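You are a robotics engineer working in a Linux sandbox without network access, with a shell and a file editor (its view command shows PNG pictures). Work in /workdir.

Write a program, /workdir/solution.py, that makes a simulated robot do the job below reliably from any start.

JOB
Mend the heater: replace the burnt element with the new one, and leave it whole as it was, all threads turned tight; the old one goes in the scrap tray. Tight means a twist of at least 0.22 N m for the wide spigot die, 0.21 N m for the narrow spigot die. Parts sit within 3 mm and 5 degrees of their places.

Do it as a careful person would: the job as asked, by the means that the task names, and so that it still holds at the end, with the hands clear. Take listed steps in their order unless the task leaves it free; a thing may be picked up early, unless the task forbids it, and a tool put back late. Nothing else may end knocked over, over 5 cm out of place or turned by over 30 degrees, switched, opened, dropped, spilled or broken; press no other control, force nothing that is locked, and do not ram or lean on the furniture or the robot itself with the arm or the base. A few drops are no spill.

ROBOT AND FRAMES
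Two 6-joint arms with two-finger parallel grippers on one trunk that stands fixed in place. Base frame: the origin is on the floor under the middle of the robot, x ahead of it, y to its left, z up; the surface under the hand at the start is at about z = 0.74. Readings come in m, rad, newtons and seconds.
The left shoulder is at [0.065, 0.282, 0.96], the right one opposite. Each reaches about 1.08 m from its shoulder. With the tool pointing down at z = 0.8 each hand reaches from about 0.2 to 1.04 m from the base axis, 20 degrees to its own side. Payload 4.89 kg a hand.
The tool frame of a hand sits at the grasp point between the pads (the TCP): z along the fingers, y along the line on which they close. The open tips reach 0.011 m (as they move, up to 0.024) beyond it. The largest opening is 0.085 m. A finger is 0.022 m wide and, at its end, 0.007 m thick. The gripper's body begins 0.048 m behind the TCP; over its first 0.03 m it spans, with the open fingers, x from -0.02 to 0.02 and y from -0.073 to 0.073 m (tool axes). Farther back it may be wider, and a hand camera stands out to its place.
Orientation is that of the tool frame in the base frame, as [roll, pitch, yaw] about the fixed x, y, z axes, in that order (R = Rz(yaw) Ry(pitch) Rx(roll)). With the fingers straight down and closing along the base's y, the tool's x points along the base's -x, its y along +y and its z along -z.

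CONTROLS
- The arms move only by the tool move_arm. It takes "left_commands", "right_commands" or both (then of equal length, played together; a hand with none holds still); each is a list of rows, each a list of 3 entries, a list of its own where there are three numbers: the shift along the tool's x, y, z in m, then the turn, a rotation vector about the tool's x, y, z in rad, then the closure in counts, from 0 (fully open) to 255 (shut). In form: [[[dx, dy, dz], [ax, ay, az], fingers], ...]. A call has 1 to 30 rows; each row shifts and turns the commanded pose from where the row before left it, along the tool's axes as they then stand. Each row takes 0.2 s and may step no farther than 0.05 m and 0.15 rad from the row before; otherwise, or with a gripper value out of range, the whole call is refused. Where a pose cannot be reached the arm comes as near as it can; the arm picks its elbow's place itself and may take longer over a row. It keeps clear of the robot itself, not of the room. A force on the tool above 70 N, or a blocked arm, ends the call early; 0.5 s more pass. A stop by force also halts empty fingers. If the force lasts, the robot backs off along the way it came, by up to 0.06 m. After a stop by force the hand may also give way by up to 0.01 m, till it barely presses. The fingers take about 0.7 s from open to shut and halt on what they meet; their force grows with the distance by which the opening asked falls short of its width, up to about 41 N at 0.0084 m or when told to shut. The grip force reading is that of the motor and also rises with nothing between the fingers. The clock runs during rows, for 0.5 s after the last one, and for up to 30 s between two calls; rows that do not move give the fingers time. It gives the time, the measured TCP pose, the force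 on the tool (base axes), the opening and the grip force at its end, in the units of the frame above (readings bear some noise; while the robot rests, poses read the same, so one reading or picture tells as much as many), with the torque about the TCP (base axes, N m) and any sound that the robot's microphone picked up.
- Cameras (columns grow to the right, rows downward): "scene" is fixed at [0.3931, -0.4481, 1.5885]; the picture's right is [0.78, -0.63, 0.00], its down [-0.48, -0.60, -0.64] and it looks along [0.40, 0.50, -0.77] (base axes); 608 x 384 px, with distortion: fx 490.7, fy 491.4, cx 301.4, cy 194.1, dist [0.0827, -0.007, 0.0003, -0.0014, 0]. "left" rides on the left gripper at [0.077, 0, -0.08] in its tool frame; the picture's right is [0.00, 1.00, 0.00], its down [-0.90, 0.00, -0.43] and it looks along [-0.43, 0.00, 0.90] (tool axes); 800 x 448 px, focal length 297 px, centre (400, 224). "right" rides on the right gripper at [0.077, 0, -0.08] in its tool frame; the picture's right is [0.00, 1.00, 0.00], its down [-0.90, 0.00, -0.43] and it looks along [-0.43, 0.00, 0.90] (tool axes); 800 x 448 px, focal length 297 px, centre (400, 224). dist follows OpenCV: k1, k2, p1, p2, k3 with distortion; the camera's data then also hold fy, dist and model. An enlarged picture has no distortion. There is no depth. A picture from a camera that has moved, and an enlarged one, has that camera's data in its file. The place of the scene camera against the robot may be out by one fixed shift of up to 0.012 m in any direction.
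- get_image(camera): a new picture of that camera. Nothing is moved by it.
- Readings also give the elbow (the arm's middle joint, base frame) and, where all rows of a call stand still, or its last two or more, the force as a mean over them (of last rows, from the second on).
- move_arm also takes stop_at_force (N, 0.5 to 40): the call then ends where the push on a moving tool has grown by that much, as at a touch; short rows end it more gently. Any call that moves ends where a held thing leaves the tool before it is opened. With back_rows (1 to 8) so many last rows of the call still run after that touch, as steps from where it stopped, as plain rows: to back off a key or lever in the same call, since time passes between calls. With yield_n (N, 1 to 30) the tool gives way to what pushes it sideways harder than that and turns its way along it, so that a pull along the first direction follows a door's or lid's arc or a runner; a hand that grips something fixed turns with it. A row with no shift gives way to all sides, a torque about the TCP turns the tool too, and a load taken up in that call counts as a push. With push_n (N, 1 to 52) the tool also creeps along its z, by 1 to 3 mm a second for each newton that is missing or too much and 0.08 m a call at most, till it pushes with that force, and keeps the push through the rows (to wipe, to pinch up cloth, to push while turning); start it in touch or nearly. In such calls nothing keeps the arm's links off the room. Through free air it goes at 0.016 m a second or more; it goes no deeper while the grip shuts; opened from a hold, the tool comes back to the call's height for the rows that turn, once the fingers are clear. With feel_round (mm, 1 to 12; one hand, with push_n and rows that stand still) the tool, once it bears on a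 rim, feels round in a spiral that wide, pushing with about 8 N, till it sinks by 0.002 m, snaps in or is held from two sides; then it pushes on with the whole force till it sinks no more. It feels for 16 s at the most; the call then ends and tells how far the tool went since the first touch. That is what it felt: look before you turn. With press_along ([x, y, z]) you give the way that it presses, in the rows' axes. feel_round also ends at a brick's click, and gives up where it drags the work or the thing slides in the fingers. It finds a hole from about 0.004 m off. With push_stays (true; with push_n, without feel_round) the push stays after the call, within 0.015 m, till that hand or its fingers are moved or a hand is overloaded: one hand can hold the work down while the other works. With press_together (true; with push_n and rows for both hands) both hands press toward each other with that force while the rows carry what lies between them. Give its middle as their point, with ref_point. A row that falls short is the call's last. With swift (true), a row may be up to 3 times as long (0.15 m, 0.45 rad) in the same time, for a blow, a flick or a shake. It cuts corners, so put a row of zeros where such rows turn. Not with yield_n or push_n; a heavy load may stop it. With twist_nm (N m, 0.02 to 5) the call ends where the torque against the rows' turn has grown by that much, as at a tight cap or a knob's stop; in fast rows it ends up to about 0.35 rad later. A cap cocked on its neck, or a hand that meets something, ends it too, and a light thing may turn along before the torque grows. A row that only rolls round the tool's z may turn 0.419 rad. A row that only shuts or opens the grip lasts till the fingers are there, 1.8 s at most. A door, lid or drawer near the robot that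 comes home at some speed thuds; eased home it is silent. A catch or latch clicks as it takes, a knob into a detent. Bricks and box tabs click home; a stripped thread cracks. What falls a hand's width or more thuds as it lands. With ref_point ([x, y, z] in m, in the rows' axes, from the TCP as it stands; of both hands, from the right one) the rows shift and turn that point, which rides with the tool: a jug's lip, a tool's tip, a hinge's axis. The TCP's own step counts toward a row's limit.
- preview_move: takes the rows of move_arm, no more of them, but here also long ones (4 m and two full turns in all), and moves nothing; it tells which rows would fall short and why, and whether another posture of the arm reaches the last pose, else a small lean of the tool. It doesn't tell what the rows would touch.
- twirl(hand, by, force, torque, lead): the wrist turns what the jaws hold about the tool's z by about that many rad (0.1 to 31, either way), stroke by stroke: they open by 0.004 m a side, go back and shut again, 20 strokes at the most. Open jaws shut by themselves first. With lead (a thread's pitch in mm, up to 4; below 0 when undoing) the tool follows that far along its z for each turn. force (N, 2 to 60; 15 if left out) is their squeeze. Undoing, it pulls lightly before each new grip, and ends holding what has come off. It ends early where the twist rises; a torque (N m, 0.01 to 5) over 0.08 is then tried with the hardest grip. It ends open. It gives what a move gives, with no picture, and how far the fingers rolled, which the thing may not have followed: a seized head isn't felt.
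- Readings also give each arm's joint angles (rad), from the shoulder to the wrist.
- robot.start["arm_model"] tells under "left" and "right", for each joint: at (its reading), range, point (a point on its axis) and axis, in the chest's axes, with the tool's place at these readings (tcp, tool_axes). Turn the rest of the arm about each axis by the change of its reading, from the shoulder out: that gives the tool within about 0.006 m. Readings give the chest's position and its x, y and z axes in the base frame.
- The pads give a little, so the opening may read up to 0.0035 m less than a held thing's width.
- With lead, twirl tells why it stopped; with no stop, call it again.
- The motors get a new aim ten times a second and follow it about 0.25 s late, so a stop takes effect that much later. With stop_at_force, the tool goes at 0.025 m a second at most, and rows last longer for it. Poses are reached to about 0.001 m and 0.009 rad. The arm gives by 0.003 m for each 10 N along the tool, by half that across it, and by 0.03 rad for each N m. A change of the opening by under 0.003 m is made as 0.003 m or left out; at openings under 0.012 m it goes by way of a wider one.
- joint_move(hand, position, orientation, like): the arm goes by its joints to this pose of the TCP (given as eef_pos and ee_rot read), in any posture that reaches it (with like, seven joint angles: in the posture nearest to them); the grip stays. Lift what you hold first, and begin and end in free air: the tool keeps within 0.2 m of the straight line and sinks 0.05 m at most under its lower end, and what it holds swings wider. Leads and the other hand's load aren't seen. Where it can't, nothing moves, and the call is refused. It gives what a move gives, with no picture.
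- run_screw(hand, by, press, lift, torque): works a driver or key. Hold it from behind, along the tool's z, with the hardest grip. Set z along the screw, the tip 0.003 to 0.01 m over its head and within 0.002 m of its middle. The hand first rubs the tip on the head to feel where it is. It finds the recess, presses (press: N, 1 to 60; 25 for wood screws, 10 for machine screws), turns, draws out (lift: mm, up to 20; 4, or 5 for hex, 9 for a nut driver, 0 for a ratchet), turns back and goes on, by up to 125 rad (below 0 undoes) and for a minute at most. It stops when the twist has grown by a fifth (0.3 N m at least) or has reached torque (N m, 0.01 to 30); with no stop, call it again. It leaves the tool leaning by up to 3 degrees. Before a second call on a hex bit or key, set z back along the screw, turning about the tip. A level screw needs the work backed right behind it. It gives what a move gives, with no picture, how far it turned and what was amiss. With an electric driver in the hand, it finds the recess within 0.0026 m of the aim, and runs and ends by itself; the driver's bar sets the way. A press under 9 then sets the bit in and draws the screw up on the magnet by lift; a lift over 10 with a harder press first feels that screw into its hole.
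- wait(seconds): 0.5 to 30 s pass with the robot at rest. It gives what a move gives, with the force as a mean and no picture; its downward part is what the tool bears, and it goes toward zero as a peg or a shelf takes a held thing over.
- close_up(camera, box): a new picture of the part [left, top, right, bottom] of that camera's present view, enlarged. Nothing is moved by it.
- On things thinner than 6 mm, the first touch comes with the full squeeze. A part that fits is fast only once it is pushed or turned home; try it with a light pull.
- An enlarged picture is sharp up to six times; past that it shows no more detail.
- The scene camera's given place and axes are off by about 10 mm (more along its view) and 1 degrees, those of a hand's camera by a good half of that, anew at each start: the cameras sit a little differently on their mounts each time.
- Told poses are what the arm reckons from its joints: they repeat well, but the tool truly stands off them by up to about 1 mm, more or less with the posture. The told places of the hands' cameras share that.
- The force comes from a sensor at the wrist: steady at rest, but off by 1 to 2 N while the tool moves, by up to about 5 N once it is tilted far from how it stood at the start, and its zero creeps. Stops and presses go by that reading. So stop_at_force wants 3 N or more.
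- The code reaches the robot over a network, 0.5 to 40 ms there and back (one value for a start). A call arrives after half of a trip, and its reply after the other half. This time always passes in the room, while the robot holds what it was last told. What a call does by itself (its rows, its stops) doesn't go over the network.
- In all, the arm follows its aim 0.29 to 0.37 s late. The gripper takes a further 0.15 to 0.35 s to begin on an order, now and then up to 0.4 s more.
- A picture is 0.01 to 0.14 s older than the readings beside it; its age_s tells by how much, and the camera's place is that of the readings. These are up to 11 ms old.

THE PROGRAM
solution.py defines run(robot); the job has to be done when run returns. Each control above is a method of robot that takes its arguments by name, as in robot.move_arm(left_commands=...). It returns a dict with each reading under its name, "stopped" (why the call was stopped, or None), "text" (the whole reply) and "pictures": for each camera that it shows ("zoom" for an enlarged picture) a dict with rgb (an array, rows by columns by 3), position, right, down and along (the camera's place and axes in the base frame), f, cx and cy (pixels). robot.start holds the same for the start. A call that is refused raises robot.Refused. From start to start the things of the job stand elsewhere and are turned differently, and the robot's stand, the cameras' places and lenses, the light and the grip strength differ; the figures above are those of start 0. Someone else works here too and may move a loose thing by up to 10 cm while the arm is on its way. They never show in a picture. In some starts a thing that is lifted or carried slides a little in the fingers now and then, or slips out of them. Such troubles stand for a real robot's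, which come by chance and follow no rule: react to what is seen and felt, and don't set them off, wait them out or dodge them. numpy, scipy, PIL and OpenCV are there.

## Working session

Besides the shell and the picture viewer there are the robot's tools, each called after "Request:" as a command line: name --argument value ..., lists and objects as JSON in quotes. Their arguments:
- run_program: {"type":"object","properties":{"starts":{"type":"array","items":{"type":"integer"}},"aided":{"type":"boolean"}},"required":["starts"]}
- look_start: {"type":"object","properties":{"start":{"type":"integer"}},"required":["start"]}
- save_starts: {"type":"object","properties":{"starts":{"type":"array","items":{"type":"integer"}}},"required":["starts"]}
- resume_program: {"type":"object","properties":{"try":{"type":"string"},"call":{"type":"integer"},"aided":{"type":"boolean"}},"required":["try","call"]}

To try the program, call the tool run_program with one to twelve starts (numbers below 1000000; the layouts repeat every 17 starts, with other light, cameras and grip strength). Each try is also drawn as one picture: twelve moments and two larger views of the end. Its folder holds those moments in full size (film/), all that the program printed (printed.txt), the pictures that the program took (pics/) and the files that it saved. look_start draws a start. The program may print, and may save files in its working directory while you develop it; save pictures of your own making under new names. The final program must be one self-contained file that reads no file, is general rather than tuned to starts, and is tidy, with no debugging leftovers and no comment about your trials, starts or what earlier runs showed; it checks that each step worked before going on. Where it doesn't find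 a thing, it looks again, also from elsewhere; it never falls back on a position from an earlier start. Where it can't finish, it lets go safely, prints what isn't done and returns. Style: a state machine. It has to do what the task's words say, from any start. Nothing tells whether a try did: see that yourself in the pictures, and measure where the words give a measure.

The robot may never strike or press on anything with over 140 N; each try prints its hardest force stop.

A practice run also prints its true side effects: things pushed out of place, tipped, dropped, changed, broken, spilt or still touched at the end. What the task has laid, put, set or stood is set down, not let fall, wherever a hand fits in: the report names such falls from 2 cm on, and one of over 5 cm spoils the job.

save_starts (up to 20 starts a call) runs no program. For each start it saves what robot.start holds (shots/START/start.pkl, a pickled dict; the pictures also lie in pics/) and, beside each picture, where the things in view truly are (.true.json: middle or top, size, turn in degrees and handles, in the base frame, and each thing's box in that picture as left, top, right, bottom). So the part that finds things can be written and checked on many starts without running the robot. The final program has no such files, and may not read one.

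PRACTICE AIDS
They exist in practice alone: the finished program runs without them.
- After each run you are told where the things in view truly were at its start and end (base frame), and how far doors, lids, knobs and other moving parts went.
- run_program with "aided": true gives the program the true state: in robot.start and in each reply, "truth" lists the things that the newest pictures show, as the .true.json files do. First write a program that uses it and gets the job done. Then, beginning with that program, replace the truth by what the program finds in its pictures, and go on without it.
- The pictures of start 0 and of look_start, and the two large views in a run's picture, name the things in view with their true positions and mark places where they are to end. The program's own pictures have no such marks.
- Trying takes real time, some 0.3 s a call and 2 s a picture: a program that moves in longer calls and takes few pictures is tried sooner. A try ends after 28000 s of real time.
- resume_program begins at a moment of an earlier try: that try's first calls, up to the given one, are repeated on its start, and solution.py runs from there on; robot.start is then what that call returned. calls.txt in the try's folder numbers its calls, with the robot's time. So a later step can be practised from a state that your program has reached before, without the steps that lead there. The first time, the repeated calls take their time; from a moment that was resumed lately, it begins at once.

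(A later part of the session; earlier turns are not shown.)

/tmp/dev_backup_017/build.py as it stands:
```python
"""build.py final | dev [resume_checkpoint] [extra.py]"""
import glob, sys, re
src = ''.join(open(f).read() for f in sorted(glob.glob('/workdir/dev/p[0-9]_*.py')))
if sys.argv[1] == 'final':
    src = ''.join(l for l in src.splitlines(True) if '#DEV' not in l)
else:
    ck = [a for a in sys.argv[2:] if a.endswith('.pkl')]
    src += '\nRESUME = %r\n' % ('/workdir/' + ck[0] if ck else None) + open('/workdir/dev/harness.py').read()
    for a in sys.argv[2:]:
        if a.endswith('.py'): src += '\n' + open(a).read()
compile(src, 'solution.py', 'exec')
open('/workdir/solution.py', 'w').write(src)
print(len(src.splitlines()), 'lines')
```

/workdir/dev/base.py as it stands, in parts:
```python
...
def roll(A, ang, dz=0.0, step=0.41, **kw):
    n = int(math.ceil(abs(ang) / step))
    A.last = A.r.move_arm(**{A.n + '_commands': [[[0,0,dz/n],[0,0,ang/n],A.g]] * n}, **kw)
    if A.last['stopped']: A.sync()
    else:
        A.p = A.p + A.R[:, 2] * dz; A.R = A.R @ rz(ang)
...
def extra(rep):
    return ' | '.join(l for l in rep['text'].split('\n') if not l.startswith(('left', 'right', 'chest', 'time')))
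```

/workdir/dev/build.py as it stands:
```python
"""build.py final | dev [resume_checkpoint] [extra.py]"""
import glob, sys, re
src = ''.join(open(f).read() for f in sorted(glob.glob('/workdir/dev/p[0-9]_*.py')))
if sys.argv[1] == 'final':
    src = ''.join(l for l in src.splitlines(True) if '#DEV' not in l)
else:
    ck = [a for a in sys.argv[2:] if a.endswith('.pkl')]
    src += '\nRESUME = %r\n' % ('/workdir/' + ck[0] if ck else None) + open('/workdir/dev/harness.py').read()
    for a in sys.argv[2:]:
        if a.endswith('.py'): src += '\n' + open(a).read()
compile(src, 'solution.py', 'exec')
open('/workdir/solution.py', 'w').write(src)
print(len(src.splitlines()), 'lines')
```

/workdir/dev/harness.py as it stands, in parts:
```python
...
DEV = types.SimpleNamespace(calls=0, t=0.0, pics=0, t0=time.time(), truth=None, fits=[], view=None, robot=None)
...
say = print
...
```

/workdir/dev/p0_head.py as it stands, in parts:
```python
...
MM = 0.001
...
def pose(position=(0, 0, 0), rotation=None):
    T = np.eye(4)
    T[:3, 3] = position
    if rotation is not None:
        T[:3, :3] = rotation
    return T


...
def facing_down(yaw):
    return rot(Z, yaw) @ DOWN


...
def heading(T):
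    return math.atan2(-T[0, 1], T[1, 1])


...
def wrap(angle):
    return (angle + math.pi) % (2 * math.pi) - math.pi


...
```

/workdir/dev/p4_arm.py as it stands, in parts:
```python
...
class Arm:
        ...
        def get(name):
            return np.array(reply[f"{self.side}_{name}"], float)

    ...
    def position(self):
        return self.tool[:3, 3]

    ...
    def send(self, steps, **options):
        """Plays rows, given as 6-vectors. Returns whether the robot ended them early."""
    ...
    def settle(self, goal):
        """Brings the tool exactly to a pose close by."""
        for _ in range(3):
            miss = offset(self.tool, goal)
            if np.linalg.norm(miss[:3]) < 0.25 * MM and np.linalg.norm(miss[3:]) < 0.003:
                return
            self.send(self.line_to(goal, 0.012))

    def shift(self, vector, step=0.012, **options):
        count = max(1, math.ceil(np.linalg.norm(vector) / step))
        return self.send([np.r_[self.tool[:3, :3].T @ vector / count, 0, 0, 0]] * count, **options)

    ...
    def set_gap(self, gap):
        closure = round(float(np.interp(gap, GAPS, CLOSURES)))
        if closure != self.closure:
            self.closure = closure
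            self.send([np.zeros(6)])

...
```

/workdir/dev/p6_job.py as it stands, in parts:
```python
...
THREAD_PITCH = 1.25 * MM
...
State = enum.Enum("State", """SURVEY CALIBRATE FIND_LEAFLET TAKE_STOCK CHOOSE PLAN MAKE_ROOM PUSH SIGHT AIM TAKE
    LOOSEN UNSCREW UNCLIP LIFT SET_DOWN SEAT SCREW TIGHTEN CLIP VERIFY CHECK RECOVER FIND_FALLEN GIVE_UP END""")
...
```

Request:
run_program --starts '[305,200,302,101,300,301,304,306,108,2]' --aided true

```text
start 305: the program ran to its end; ended at 588 s after 350 calls; force stops 0; side effects: none; picture: runs/031_start305/film.png
truly, at the start (base frame, m): element middle [0.727, -0.271, 0.76], turned -110.0 degrees; flat plate half middle [0.684, -0.037, 0.799], turned -90.0 degrees; perforated heat shield middle [0.684, -0.128, 0.799], turned -90.0 degrees; wide spigot die middle [0.684, -0.06, 0.819], turned -90.0 degrees; narrow spigot die middle [0.684, 0.006, 0.819], turned -90.0 degrees; scrap top [0.599, -0.303, 0.754], turned -90.0 degrees; scrap tray middle [0.599, -0.303, 0.762], turned -90.0 degrees; grooved plate half middle [0.684, -0.059, 0.797], turned -90.0 degrees; rework kit board middle [0.694, -0.058, 0.765], turned -90.0 degrees
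truly, at the end (base frame, m): element middle [0.727, -0.271, 0.76], turned -110.0 degrees; flat plate half middle [0.685, -0.037, 0.799], turned -90.0 degrees; perforated heat shield middle [0.684, -0.127, 0.799], turned -90.0 degrees; wide spigot die middle [0.685, -0.059, 0.819], turned 33.0 degrees; narrow spigot die middle [0.624, 0.077, 0.765], turned -175.0 degrees; burnt element middle [0.685, -0.052, 0.796], turned -90.0 degrees; scrap top [0.599, -0.303, 0.754], turned -90.0 degrees; grooved plate half middle [0.685, -0.058, 0.797], turned -90.0 degrees; rework kit board middle [0.694, -0.058, 0.765], turned -90.0 degrees; scrap tray middle [0.599, -0.303, 0.762], turned -90.0 degrees; rework kit leaflet middle [0.977, -0.047, 0.873], turned -89.0 degrees
grip ['left_grasp_force: 43.9']
36/0 42/-1 41/-1 40/-1 39/-1 40/0 42/-1 43/-1 41/-1 40/-1 38/-1 42/-2 34/-1 40/0 42/-1 41/-1 40/-1 41/-1 43/-1 46/-2 43/-1 41/-1 37/-1 42/-1 38/-1 38/-1 40/-1 41/-1 41/-1 41/-1 37/-1 41/-1 41/-1 41/-1 42/-1 4/123JUMP
[314] done: calls 314 sim 587.8 real 1397

start 200: the program ran to its end; ended at 347 s after 187 calls; force stops 0; side effects: none; picture: runs/031_start200/film.png
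truly, at the start (base frame, m): element middle [0.775, -0.26, 0.76], turned -95.0 degrees; flat plate half middle [0.684, -0.037, 0.799], turned -90.0 degrees; perforated heat shield middle [0.684, -0.128, 0.799], turned -90.0 degrees; wide spigot die middle [0.684, -0.06, 0.819], turned -90.0 degrees; narrow spigot die middle [0.684, 0.006, 0.819], turned -90.0 degrees; burnt element middle [0.684, -0.053, 0.796], turned -90.0 degrees; scrap top [0.599, -0.303, 0.754], turned -90.0 degrees; scrap tray middle [0.599, -0.303, 0.762], turned -90.0 degrees; grooved plate half middle [0.684, -0.059, 0.797], turned -90.0 degrees; rework kit board middle [0.694, -0.058, 0.765], turned -90.0 degrees
truly, at the end (base frame, m): element middle [0.776, -0.26, 0.76], turned -95.0 degrees; flat plate half middle [0.685, -0.036, 0.799], turned -90.0 degrees; perforated heat shield middle [0.685, -0.128, 0.799], turned -90.0 degrees; wide spigot die middle [0.685, -0.06, 0.819], turned 63.0 degrees; narrow spigot die middle [0.625, 0.075, 0.765], turned -176.0 degrees; burnt element middle [0.685, -0.052, 0.796], turned -90.0 degrees; scrap top [0.599, -0.303, 0.754], turned -90.0 degrees; grooved plate half middle [0.685, -0.059, 0.797], turned -90.0 degrees; rework kit board middle [0.694, -0.058, 0.765], turned -90.0 degrees; scrap tray middle [0.599, -0.303, 0.762], turned -90.0 degrees; rework kit leaflet middle [0.975, -0.055, 0.873], turned -91.0 degrees
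grip ['left_grasp_force: 33.9']
35/-1 32/0 36/0 40/0 42/-2 36/-1 36/0 40/-2 JAM(-0.05 True 153)
[178] done: calls 178 sim 346.5 real 676

start 302: the program ran to its end; ended at 641 s after 355 calls; force stops 0; side effects: none; picture: runs/031_start302/film.png
truly, at the start (base frame, m): element middle [0.775, -0.26, 0.76], turned -95.0 degrees; flat plate half middle [0.684, -0.037, 0.799], turned -90.0 degrees; perforated heat shield middle [0.684, -0.128, 0.799], turned -90.0 degrees; wide spigot die middle [0.684, -0.06, 0.819], turned -90.0 degrees; narrow spigot die middle [0.684, 0.006, 0.819], turned -90.0 degrees; scrap top [0.599, -0.303, 0.754], turned -90.0 degrees; scrap tray middle [0.599, -0.303, 0.762], turned -90.0 degrees; grooved plate half middle [0.684, -0.059, 0.797], turned -90.0 degrees; rework kit board middle [0.694, -0.058, 0.765], turned -90.0 degrees
truly, at the end (base frame, m): element middle [0.775, -0.26, 0.76], turned -95.0 degrees; flat plate half middle [0.684, -0.037, 0.799], turned -91.0 degrees; perforated heat shield middle [0.682, -0.128, 0.799], turned -91.0 degrees; wide spigot die middle [0.684, -0.06, 0.819], turned -92.0 degrees; narrow spigot die middle [0.625, 0.075, 0.765], turned -175.0 degrees; burnt element middle [0.684, -0.053, 0.796], turned -91.0 degrees; scrap top [0.599, -0.303, 0.754], turned -90.0 degrees; grooved plate half middle [0.684, -0.059, 0.797], turned -91.0 degrees; rework kit board middle [0.694, -0.058, 0.765], turned -90.0 degrees; scrap tray middle [0.599, -0.303, 0.762], turned -90.0 degrees; rework kit leaflet middle [0.975, -0.055, 0.873], turned -91.0 degrees
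grip ['left_grasp_force: 35.7']
37/-1 36/-1 38/-1 36/0 40/-1 38/0 39/-1 39/-1 39/-1 37/-1 39/-1 21/0 40/-1 35/0 37/-1 40/-1 37/0 38/0 37/-1 38/-1 37/0 -1/158JUMP 2/44JUMP 34/-2 36/0 42/-2 37/-1 41/-2 42/-2 41/-2 38/-2 39/-1 41/-2 41/-2 39/-1 40/-1
[319] done: calls 319 sim 641.0 real 1562

start 101: the program ran to its end; ended at 439 s after 245 calls; force stops 0; side effects: none; picture: runs/031_start101/film.png
truly, at the start (base frame, m): element middle [0.727, -0.271, 0.76], turned -110.0 degrees; flat plate half middle [0.684, -0.037, 0.799], turned -90.0 degrees; perforated heat shield middle [0.684, -0.128, 0.799], turned -90.0 degrees; wide spigot die middle [0.684, -0.06, 0.819], turned -90.0 degrees; narrow spigot die middle [0.684, 0.006, 0.819], turned -90.0 degrees; scrap top [0.599, -0.303, 0.754], turned -90.0 degrees; grooved plate half middle [0.684, -0.059, 0.797], turned -90.0 degrees; scrap tray middle [0.599, -0.303, 0.762], turned -90.0 degrees; rework kit board middle [0.694, -0.058, 0.765], turned -90.0 degrees
truly, at the end (base frame, m): element middle [0.727, -0.271, 0.76], turned -110.0 degrees; flat plate half middle [0.683, -0.035, 0.799], turned -89.0 degrees; perforated heat shield middle [0.686, -0.127, 0.799], turned -89.0 degrees; wide spigot die middle [0.685, -0.059, 0.819], turned -154.0 degrees; narrow spigot die middle [0.625, 0.075, 0.765], turned -176.0 degrees; burnt element middle [0.684, -0.052, 0.796], turned -89.0 degrees; scrap top [0.599, -0.303, 0.754], turned -90.0 degrees; grooved plate half middle [0.685, -0.058, 0.797], turned -89.0 degrees; rework kit board middle [0.694, -0.058, 0.765], turned -90.0 degrees; scrap tray middle [0.599, -0.303, 0.762], turned -90.0 degrees; rework kit leaflet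 middle [0.977, -0.047, 0.873], turned -89.0 degrees
grip ['left_grasp_force: 35.3']
35/0 41/-1 41/-1 43/-1 43/-1 44/-2 41/-1 41/-1 41/-1 43/-2 38/0 42/-1 42/-1 44/-1 43/-1 45/-1 44/-2 64/-65JUMP JAM(-0.73 False -65)
[226] done: calls 226 sim 439.0 real 952

start 300: the program ran to its end; ended at 404 s after 242 calls; force stops 0; side effects: none; picture: runs/031_start300/film.png
truly, at the start (base frame, m): element middle [0.791, -0.267, 0.76], turned -47.0 degrees; flat plate half middle [0.734, 0.013, 0.799], turned -90.0 degrees; perforated heat shield middle [0.734, -0.078, 0.799], turned -90.0 degrees; wide spigot die middle [0.734, -0.01, 0.819], turned -90.0 degrees; narrow spigot die middle [0.734, 0.056, 0.819], turned -90.0 degrees; scrap top [0.649, -0.253, 0.754], turned -90.0 degrees; scrap tray middle [0.649, -0.253, 0.762], turned -90.0 degrees; grooved plate half middle [0.734, -0.009, 0.797], turned -90.0 degrees
truly, at the end (base frame, m): element middle [0.791, -0.267, 0.76], turned -47.0 degrees; flat plate half middle [0.734, 0.014, 0.799], turned -89.0 degrees; perforated heat shield middle [0.736, -0.078, 0.799], turned -89.0 degrees; wide spigot die middle [0.735, -0.01, 0.819], turned 153.0 degrees; narrow spigot die middle [0.678, 0.125, 0.765], turned -175.0 degrees; burnt element middle [0.734, -0.002, 0.796], turned -89.0 degrees; scrap top [0.649, -0.253, 0.754], turned -90.0 degrees; grooved plate half middle [0.735, -0.009, 0.797], turned -89.0 degrees; rework kit board middle [0.744, -0.008, 0.765], turned -90.0 degrees; rework kit leaflet middle [1.017, -0.004, 0.873], turned -90.0 degrees; scrap tray middle [0.649, -0.253, 0.762], turned -90.0 degrees
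grip ['left_grasp_force: 36.8']
37/-1 35/0 39/-1 40/0 40/-1 42/-1 42/-1 41/-2 33/0 40/-1 42/-2 41/-1 39/0 37/-1 37/-1 40/-2 73/-118JUMP JAM(-0.69 False -118)
[224] done: calls 224 sim 404.2 real 864

start 301: the program ran to its end; ended at 651 s after 361 calls; force stops 0; side effects: none; picture: runs/031_start301/film.png
truly, at the start (base frame, m): element middle [0.91, -0.18, 0.76], turned -77.0 degrees; flat plate half middle [0.884, 0.063, 0.799], turned -90.0 degrees; perforated heat shield middle [0.884, -0.028, 0.799], turned -90.0 degrees; wide spigot die middle [0.884, 0.04, 0.819], turned -90.0 degrees; narrow spigot die middle [0.884, 0.106, 0.819], turned -90.0 degrees; scrap top [0.799, -0.203, 0.754], turned -90.0 degrees; scrap tray middle [0.799, -0.203, 0.762], turned -90.0 degrees
truly, at the end (base frame, m): element middle [0.91, -0.184, 0.76], turned -77.0 degrees; flat plate half middle [0.897, 0.08, 0.807], turned -105.0 degrees; perforated heat shield middle [0.874, -0.009, 0.801], turned -105.0 degrees; wide spigot die middle [0.888, 0.057, 0.825], turned -10.0 degrees; narrow spigot die middle [0.824, 0.172, 0.765], turned -175.0 degrees; burnt element middle [0.894, 0.065, 0.803], turned -105.0 degrees; scrap top [0.798, -0.207, 0.754], turned -90.0 degrees; grooved plate half middle [0.892, 0.058, 0.804], turned -105.0 degrees; rework kit board middle [0.893, 0.037, 0.765], turned -90.0 degrees; scrap tray middle [0.798, -0.207, 0.762], turned -90.0 degrees; rework kit leaflet middle [1.175, 0.058, 0.873], turned -89.0 degrees
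grip ['left_grasp_force: 40.5']
36/-1 36/0 37/-1 36/-1 39/-1 37/-1 40/-1 41/-2 40/-1 44/-2 38/-1 36/-1 38/-2 35/-1 40/-1 39/-1 37/-1 38/-1 41/-1 40/-1 41/-1 43/-2 41/-1 37/-1 39/-1 41/-1 40/-2 38/-1 40/-2 45/-1 41/-2 40/-1 0/155JUMP -6/-145JUMP -4/95JUMP -3/95JUMP
[325] done: calls 325 sim 651.2 real 1559

start 304: the program ran to its end; ended at 461 s after 271 calls; force stops 0; side effects: none; picture: runs/031_start304/film.png
truly, at the start (base frame, m): element middle [0.701, -0.263, 0.76], turned 78.0 degrees; flat plate half middle [0.634, 0.013, 0.799], turned -90.0 degrees; perforated heat shield middle [0.634, -0.078, 0.799], turned -90.0 degrees; wide spigot die middle [0.634, -0.01, 0.819], turned -90.0 degrees; narrow spigot die middle [0.634, 0.056, 0.819], turned -90.0 degrees; burnt element middle [0.634, -0.003, 0.796], turned -90.0 degrees; scrap top [0.549, -0.253, 0.754], turned -90.0 degrees; grooved plate half middle [0.634, -0.009, 0.797], turned -90.0 degrees; rework kit board middle [0.644, -0.008, 0.765], turned -90.0 degrees; scrap tray middle [0.549, -0.253, 0.762], turned -90.0 degrees
truly, at the end (base frame, m): element middle [0.701, -0.263, 0.76], turned 78.0 degrees; flat plate half middle [0.633, 0.013, 0.799], turned -90.0 degrees; perforated heat shield middle [0.634, -0.078, 0.799], turned -90.0 degrees; wide spigot die middle [0.634, -0.01, 0.82], turned 107.0 degrees; narrow spigot die middle [0.574, 0.125, 0.765], turned -175.0 degrees; burnt element middle [0.634, -0.003, 0.796], turned -90.0 degrees; scrap top [0.549, -0.253, 0.754], turned -90.0 degrees; grooved plate half middle [0.634, -0.009, 0.797], turned -90.0 degrees; rework kit board middle [0.644, -0.008, 0.765], turned -90.0 degrees; rework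 kit leaflet middle [0.914, -0.008, 0.873], turned -90.0 degrees; scrap tray middle [0.549, -0.253, 0.762], turned -90.0 degrees
grip ['left_grasp_force: 41.8']
27/0 39/-1 40/-1 42/-2 40/-1 43/-2 41/-1 43/-2 42/-2 44/-2 42/-2 42/-1 45/-2 43/-2 43/-1 45/-2 43/-2 44/-2 42/-2 41/-1 42/-2 42/-2 JAM(0.04 True -163)
[248] done: calls 248 sim 460.7 real 1023

start 306: the program ran to its end; ended at 479 s after 269 calls; force stops 0; side effects: none; picture: runs/031_start306/film.png
truly, at the start (base frame, m): element middle [0.848, -0.273, 0.76], turned 107.0 degrees; flat plate half middle [0.784, 0.063, 0.799], turned -90.0 degrees; perforated heat shield middle [0.784, -0.028, 0.799], turned -90.0 degrees; wide spigot die middle [0.784, 0.04, 0.819], turned -90.0 degrees; narrow spigot die middle [0.784, 0.106, 0.819], turned -90.0 degrees; scrap top [0.699, -0.203, 0.754], turned -90.0 degrees; grooved plate half middle [0.784, 0.041, 0.797], turned -90.0 degrees; scrap tray middle [0.699, -0.203, 0.762], turned -90.0 degrees; rework kit board middle [0.794, 0.042, 0.765], turned -90.0 degrees
truly, at the end (base frame, m): element middle [0.848, -0.273, 0.76], turned 107.0 degrees; flat plate half middle [0.784, 0.064, 0.804], turned -87.0 degrees; perforated heat shield middle [0.789, -0.027, 0.807], turned -87.0 degrees; wide spigot die middle [0.782, 0.041, 0.825], turned 29.0 degrees; narrow spigot die middle [0.725, 0.175, 0.765], turned -175.0 degrees; burnt element middle [0.785, 0.048, 0.802], turned -86.0 degrees; scrap top [0.699, -0.203, 0.754], turned -90.0 degrees; grooved plate half middle [0.785, 0.042, 0.803], turned -87.0 degrees; rework kit board middle [0.794, 0.042, 0.765], turned -90.0 degrees; scrap tray middle [0.699, -0.203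, 0.762], turned -90.0 degrees; rework kit leaflet middle [1.083, 0.067, 0.873], turned -89.0 degrees
grip ['left_grasp_force: 40.4']
35/1 31/-1 36/-1 40/0 38/-1 40/-1 41/-1 39/-1 37/-1 42/-1 42/-1 38/-2 40/-1 41/-2 40/-1 41/-1 39/-1 40/0 39/-1 43/-1 42/-1 41/-1 JAM(0.06 True 116)
[246] done: calls 246 sim 478.6 real 1063

start 108: the program ran to its end; ended at 591 s after 350 calls; force stops 0; side effects: none; picture: runs/031_start108/film.png
truly, at the start (base frame, m): element middle [0.87, -0.224, 0.76], turned -179.0 degrees; flat plate half middle [0.684, 0.063, 0.799], turned -90.0 degrees; perforated heat shield middle [0.684, -0.028, 0.799], turned -90.0 degrees; wide spigot die middle [0.684, 0.04, 0.819], turned -90.0 degrees; narrow spigot die middle [0.684, 0.106, 0.819], turned -90.0 degrees; burnt element middle [0.684, 0.047, 0.796], turned -90.0 degrees; scrap top [0.697, -0.215, 0.754], turned -108.0 degrees; scrap tray middle [0.697, -0.215, 0.762], turned -108.0 degrees; grooved plate half middle [0.684, 0.041, 0.797], turned -90.0 degrees; rework kit board middle [0.694, 0.042, 0.765], turned -90.0 degrees
truly, at the end (base frame, m): element middle [0.87, -0.224, 0.76], turned -179.0 degrees; flat plate half middle [0.684, 0.064, 0.799], turned -91.0 degrees; perforated heat shield middle [0.682, -0.028, 0.799], turned -91.0 degrees; wide spigot die middle [0.683, 0.04, 0.819], turned -93.0 degrees; narrow spigot die middle [0.624, 0.175, 0.765], turned -175.0 degrees; burnt element middle [0.684, 0.047, 0.796], turned -91.0 degrees; scrap top [0.697, -0.215, 0.754], turned -108.0 degrees; grooved plate half middle [0.683, 0.041, 0.797], turned -91.0 degrees; rework kit board middle [0.694, 0.042, 0.765], turned -90.0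 degrees; rework kit leaflet middle [0.964, 0.042, 0.873], turned -90.0 degrees; scrap tray middle [0.697, -0.215, 0.762], turned -108.0 degrees
grip ['left_grasp_force: 39.2']
32/1 37/-1 36/-1 1/43JUMP 39/-1 41/-1 42/-2 38/-1 42/-2 39/-2 38/-1 43/-2 40/-1 44/-2 41/-2 37/-1 42/-2 39/-2 37/-1 42/-2 42/-1 45/-2 41/-2 43/-2 38/-2 42/-2 40/-2 40/-1 45/-2 42/-2 41/-2 39/-1 43/-2 42/-2 43/-2 40/-2
[314] done: calls 314 sim 590.5 real 1467

start 2: the program ran to its end; ended at 595 s after 348 calls; force stops 0; side effects: none; picture: runs/031_start2/film.png
truly, at the start (base frame, m): element middle [0.84, -0.266, 0.757], turned 126.0 degrees; flat plate half middle [0.634, 0.063, 0.799], turned -90.0 degrees; perforated heat shield middle [0.634, -0.028, 0.799], turned -90.0 degrees; wide spigot die middle [0.634, 0.04, 0.819], turned -90.0 degrees; narrow spigot die middle [0.634, 0.106, 0.819], turned -90.0 degrees; burnt element middle [0.634, 0.047, 0.796], turned -90.0 degrees; scrap top [0.549, -0.203, 0.754], turned -90.0 degrees; scrap tray middle [0.549, -0.203, 0.762], turned -90.0 degrees; grooved plate half middle [0.634, 0.041, 0.797], turned -90.0 degrees; rework kit board middle [0.644, 0.042, 0.765], turned -90.0 degrees; rework kit leaflet middle [0.925, 0.044, 0.873], turned -88.0 degrees
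truly, at the end (base frame, m): element middle [0.84, -0.266, 0.757], turned 126.0 degrees; flat plate half middle [0.634, 0.063, 0.799], turned -89.0 degrees; perforated heat shield middle [0.636, -0.028, 0.799], turned -89.0 degrees; wide spigot die middle [0.635, 0.04, 0.819], turned -149.0 degrees; narrow spigot die middle [0.575, 0.175, 0.765], turned -175.0 degrees; burnt element middle [0.634, 0.048, 0.796], turned -89.0 degrees; scrap top [0.549, -0.203, 0.754], turned -90.0 degrees; grooved plate half middle [0.635, 0.041, 0.797], turned -89.0 degrees; rework kit board middle [0.644, 0.042, 0.765], turned -90.0 degrees; scrap tray middle [0.549, -0.203, 0.762], turned -90.0 degrees; rework kit leaflet middle [0.925, 0.044, 0.873], turned -88.0 degrees
grip ['left_grasp_force: 38.0']
37/0 39/-1 40/-1 43/-1 46/-2 44/-1 45/-2 44/-2 43/-1 43/-1 41/-1 41/-1 43/-1 43/-1 42/-1 42/-1 43/-1 43/-2 41/-1 42/-2 41/-1 43/-2 41/-1 42/-1 41/-1 40/-1 43/-1 44/-1 44/-2 41/-1 43/-1 44/-1 45/-2 43/-2 54/-60JUMP JAM(-0.43 False -60)
[312] done: calls 312 sim 595.0 real 1413
```

```bash
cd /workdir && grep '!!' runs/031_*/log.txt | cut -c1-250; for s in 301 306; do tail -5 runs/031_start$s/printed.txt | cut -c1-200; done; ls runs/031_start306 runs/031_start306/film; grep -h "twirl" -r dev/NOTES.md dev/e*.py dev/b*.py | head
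```

```text
runs/031_start200/log.txt:      !! call 176 stopped in row 6 (left hand): the held thing left the tool; the commanded pose is now the measured one
runs/031_start301/log.txt:      !! call 312 stopped in row 1 (left hand): the held thing left the tool; the commanded pose is now the measured one
runs/031_start304/log.txt:      !! call 246 stopped in row 7 (left hand): the held thing left the tool; the commanded pose is now the measured one
runs/031_start306/log.txt:      !! call 244 stopped in row 6 (left hand): the held thing left the tool; the commanded pose is now the measured one
grip ['left_grasp_force: 40.5']
36/-1 36/0 37/-1 36/-1 39/-1 37/-1 40/-1 41/-2 40/-1 44/-2 38/-1 36/-1 38/-2 35/-1 40/-1 39/-1 37/-1 38/-1 41/-1 40/-1 41/-1 43/-2 41/-1 37/-1 39/-1 41/-1 40/-2 38/-1 40/-2 45/-1 41/-2 40/-1 0/155JUMP
[325] done: calls 325 sim 651.2 real 1559
grip ['left_grasp_force: 40.4']
35/1 31/-1 36/-1 40/0 38/-1 40/-1 41/-1 39/-1 37/-1 42/-1 42/-1 38/-2 40/-1 41/-2 40/-1 41/-1 39/-1 40/0 39/-1 43/-1 42/-1 41/-1 JAM(0.06 True 116)
[246] done: calls 246 sim 478.6 real 1063
runs/031_start306:
calls.txt
ck
film
film.png
fits.pkl
log.txt
pics
printed.txt
solution.py
v

runs/031_start306/film:
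00_0s.png
01_39s.png
02_61s.png
03_90s.png
04_119s.png
05_149s.png
06_176s.png
07_226s.png
08_282s.png
09_348s.png
10_407s.png
11_479s.png
```

View /workdir/runs/031_start306/film.png

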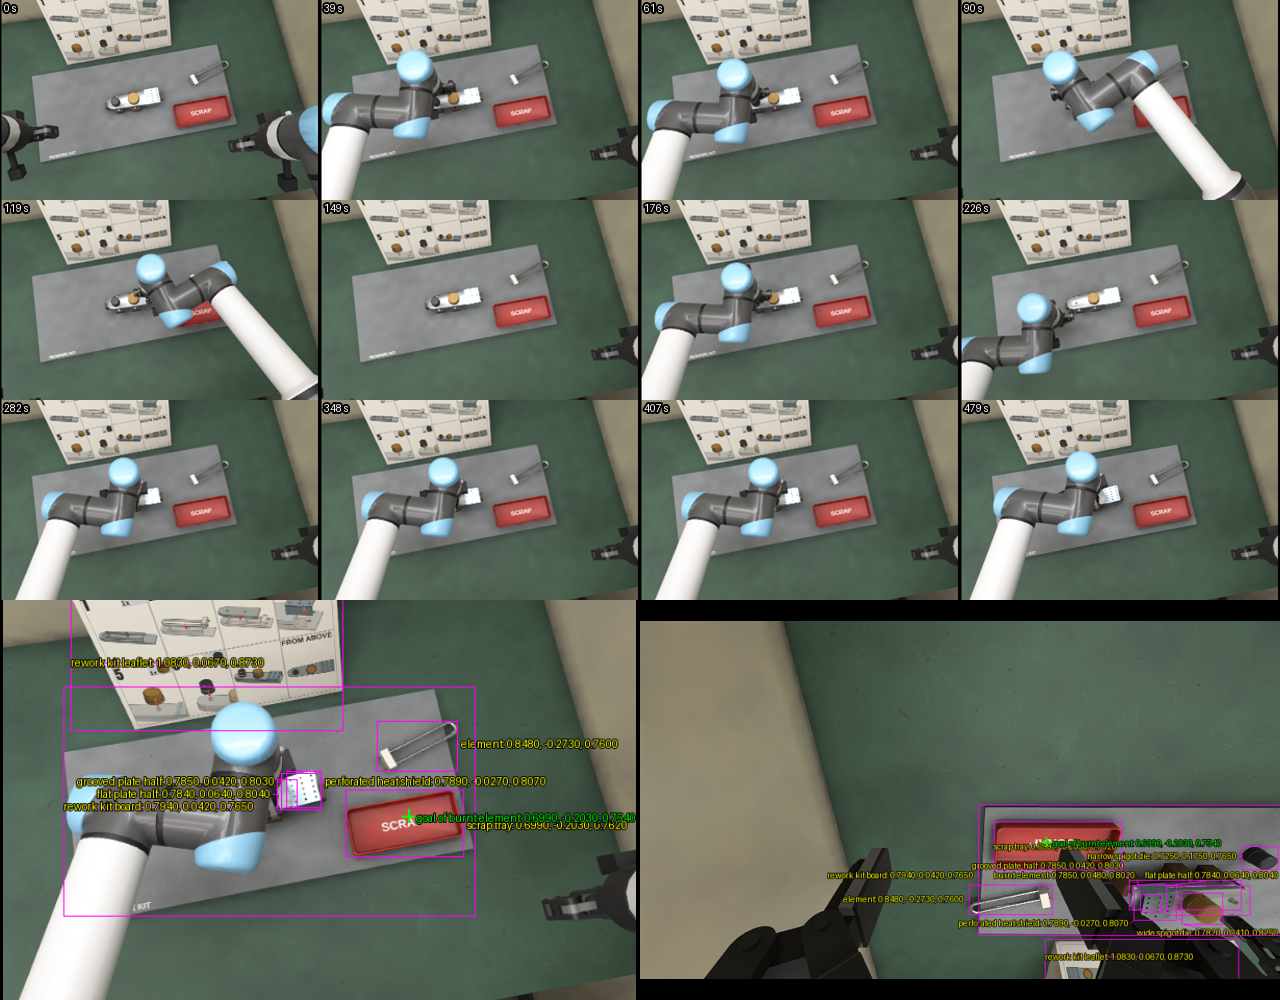

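```bash
cd /workdir && cat > dev/xj.py <<'EOF'
def die_yaw(job):
    t = DEV.robot.inner.get_image(camera='left')['truth']; t = t['things'] if isinstance(t, dict) else t
    y = {x['name'].split()[0]: x.get('yaw') for x in t}
    return (y[job.part.name.split()[0]] - y['flat'] + 180) % 360 - 180

VARIANTS = {-47: 'slow', -77: 'fast', -95: 'fast', 164: 'tight', 78: 'light', -110: 'light', 107: 'narrow', 87: 'narrow', 126: 'slow', 70: 'fast', 36: 'tight', 62: 'light'}

def on_state(job, state):
    if state is not State.LOOSEN: return
    h = heading(job.bench.new.pose) + math.pi
    v = VARIANTS[min(VARIANTS, key=lambda a: abs(wrap(math.radians(a) - h)))]
    if job.part is not (job.bench.narrow if v == 'narrow' else job.bench.wide): return
    arm = job.arm; axis = arm.position.copy()
    arm.set_gap(0.05); arm.roll(math.pi / 2)
    arm.settle(pose(axis, facing_down(-math.pi / 2)))
    arm.set_gap(job.grasp.width - 5 * MM if v == 'light' else 0)
    say(v, [l for l in arm.text.split('\n') if 'left_grasp' in l])
    def rows(angles): return arm.send([np.array([0, 0, THREAD_PITCH / (2 * math.pi), 0, 0, 1]) * a for a in angles])
    rows([0.03] if v != 'light' else [0.02])
    plan, per = {'slow': ([-0.04] + [-0.01] * 20 + [0.01] * 20 + [0.04], 1), 'fast': ([-0.41, 0, 0, 0.41, 0, 0] * 5, 5),
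                 'tight': ([-0.03, -0.03, -0.02, 0.02, 0.03, 0.03] * 5, 5), 'light': ([-0.03] * 8 + [-0.06, 0.06] + [0.03] * 8, 1),
                 'narrow': ([-0.03] * 8 + [-0.06, 0.06] + [0.03] * 8, 1)}[v]
    out, t0, n, last = [], time.time(), 0, None
    while time.time() - t0 < 1700:
        s = rows(plan); n += per; t = arm.torque[2]
        if s or last is None or abs(t - last) > 0.1 or len(out) * 12 * per < n:
            y = die_yaw(job); out.append('%d:%d/%d' % (n, t * 100, y))
            if s or abs(y) > 20: out.append('EVENT ' + extra(arm.text)); break
        if t < 0.28: rows([0.02])
        last = t
    say(v, 'cycles', n, *out)
    arm.set_gap(0.05); arm.shift(Z * 0.04)
    raise SystemExit('experiment over')
EOF
python3 dev/build.py dev /workdir/dev/xj.py
```

```text
2259 lines
```

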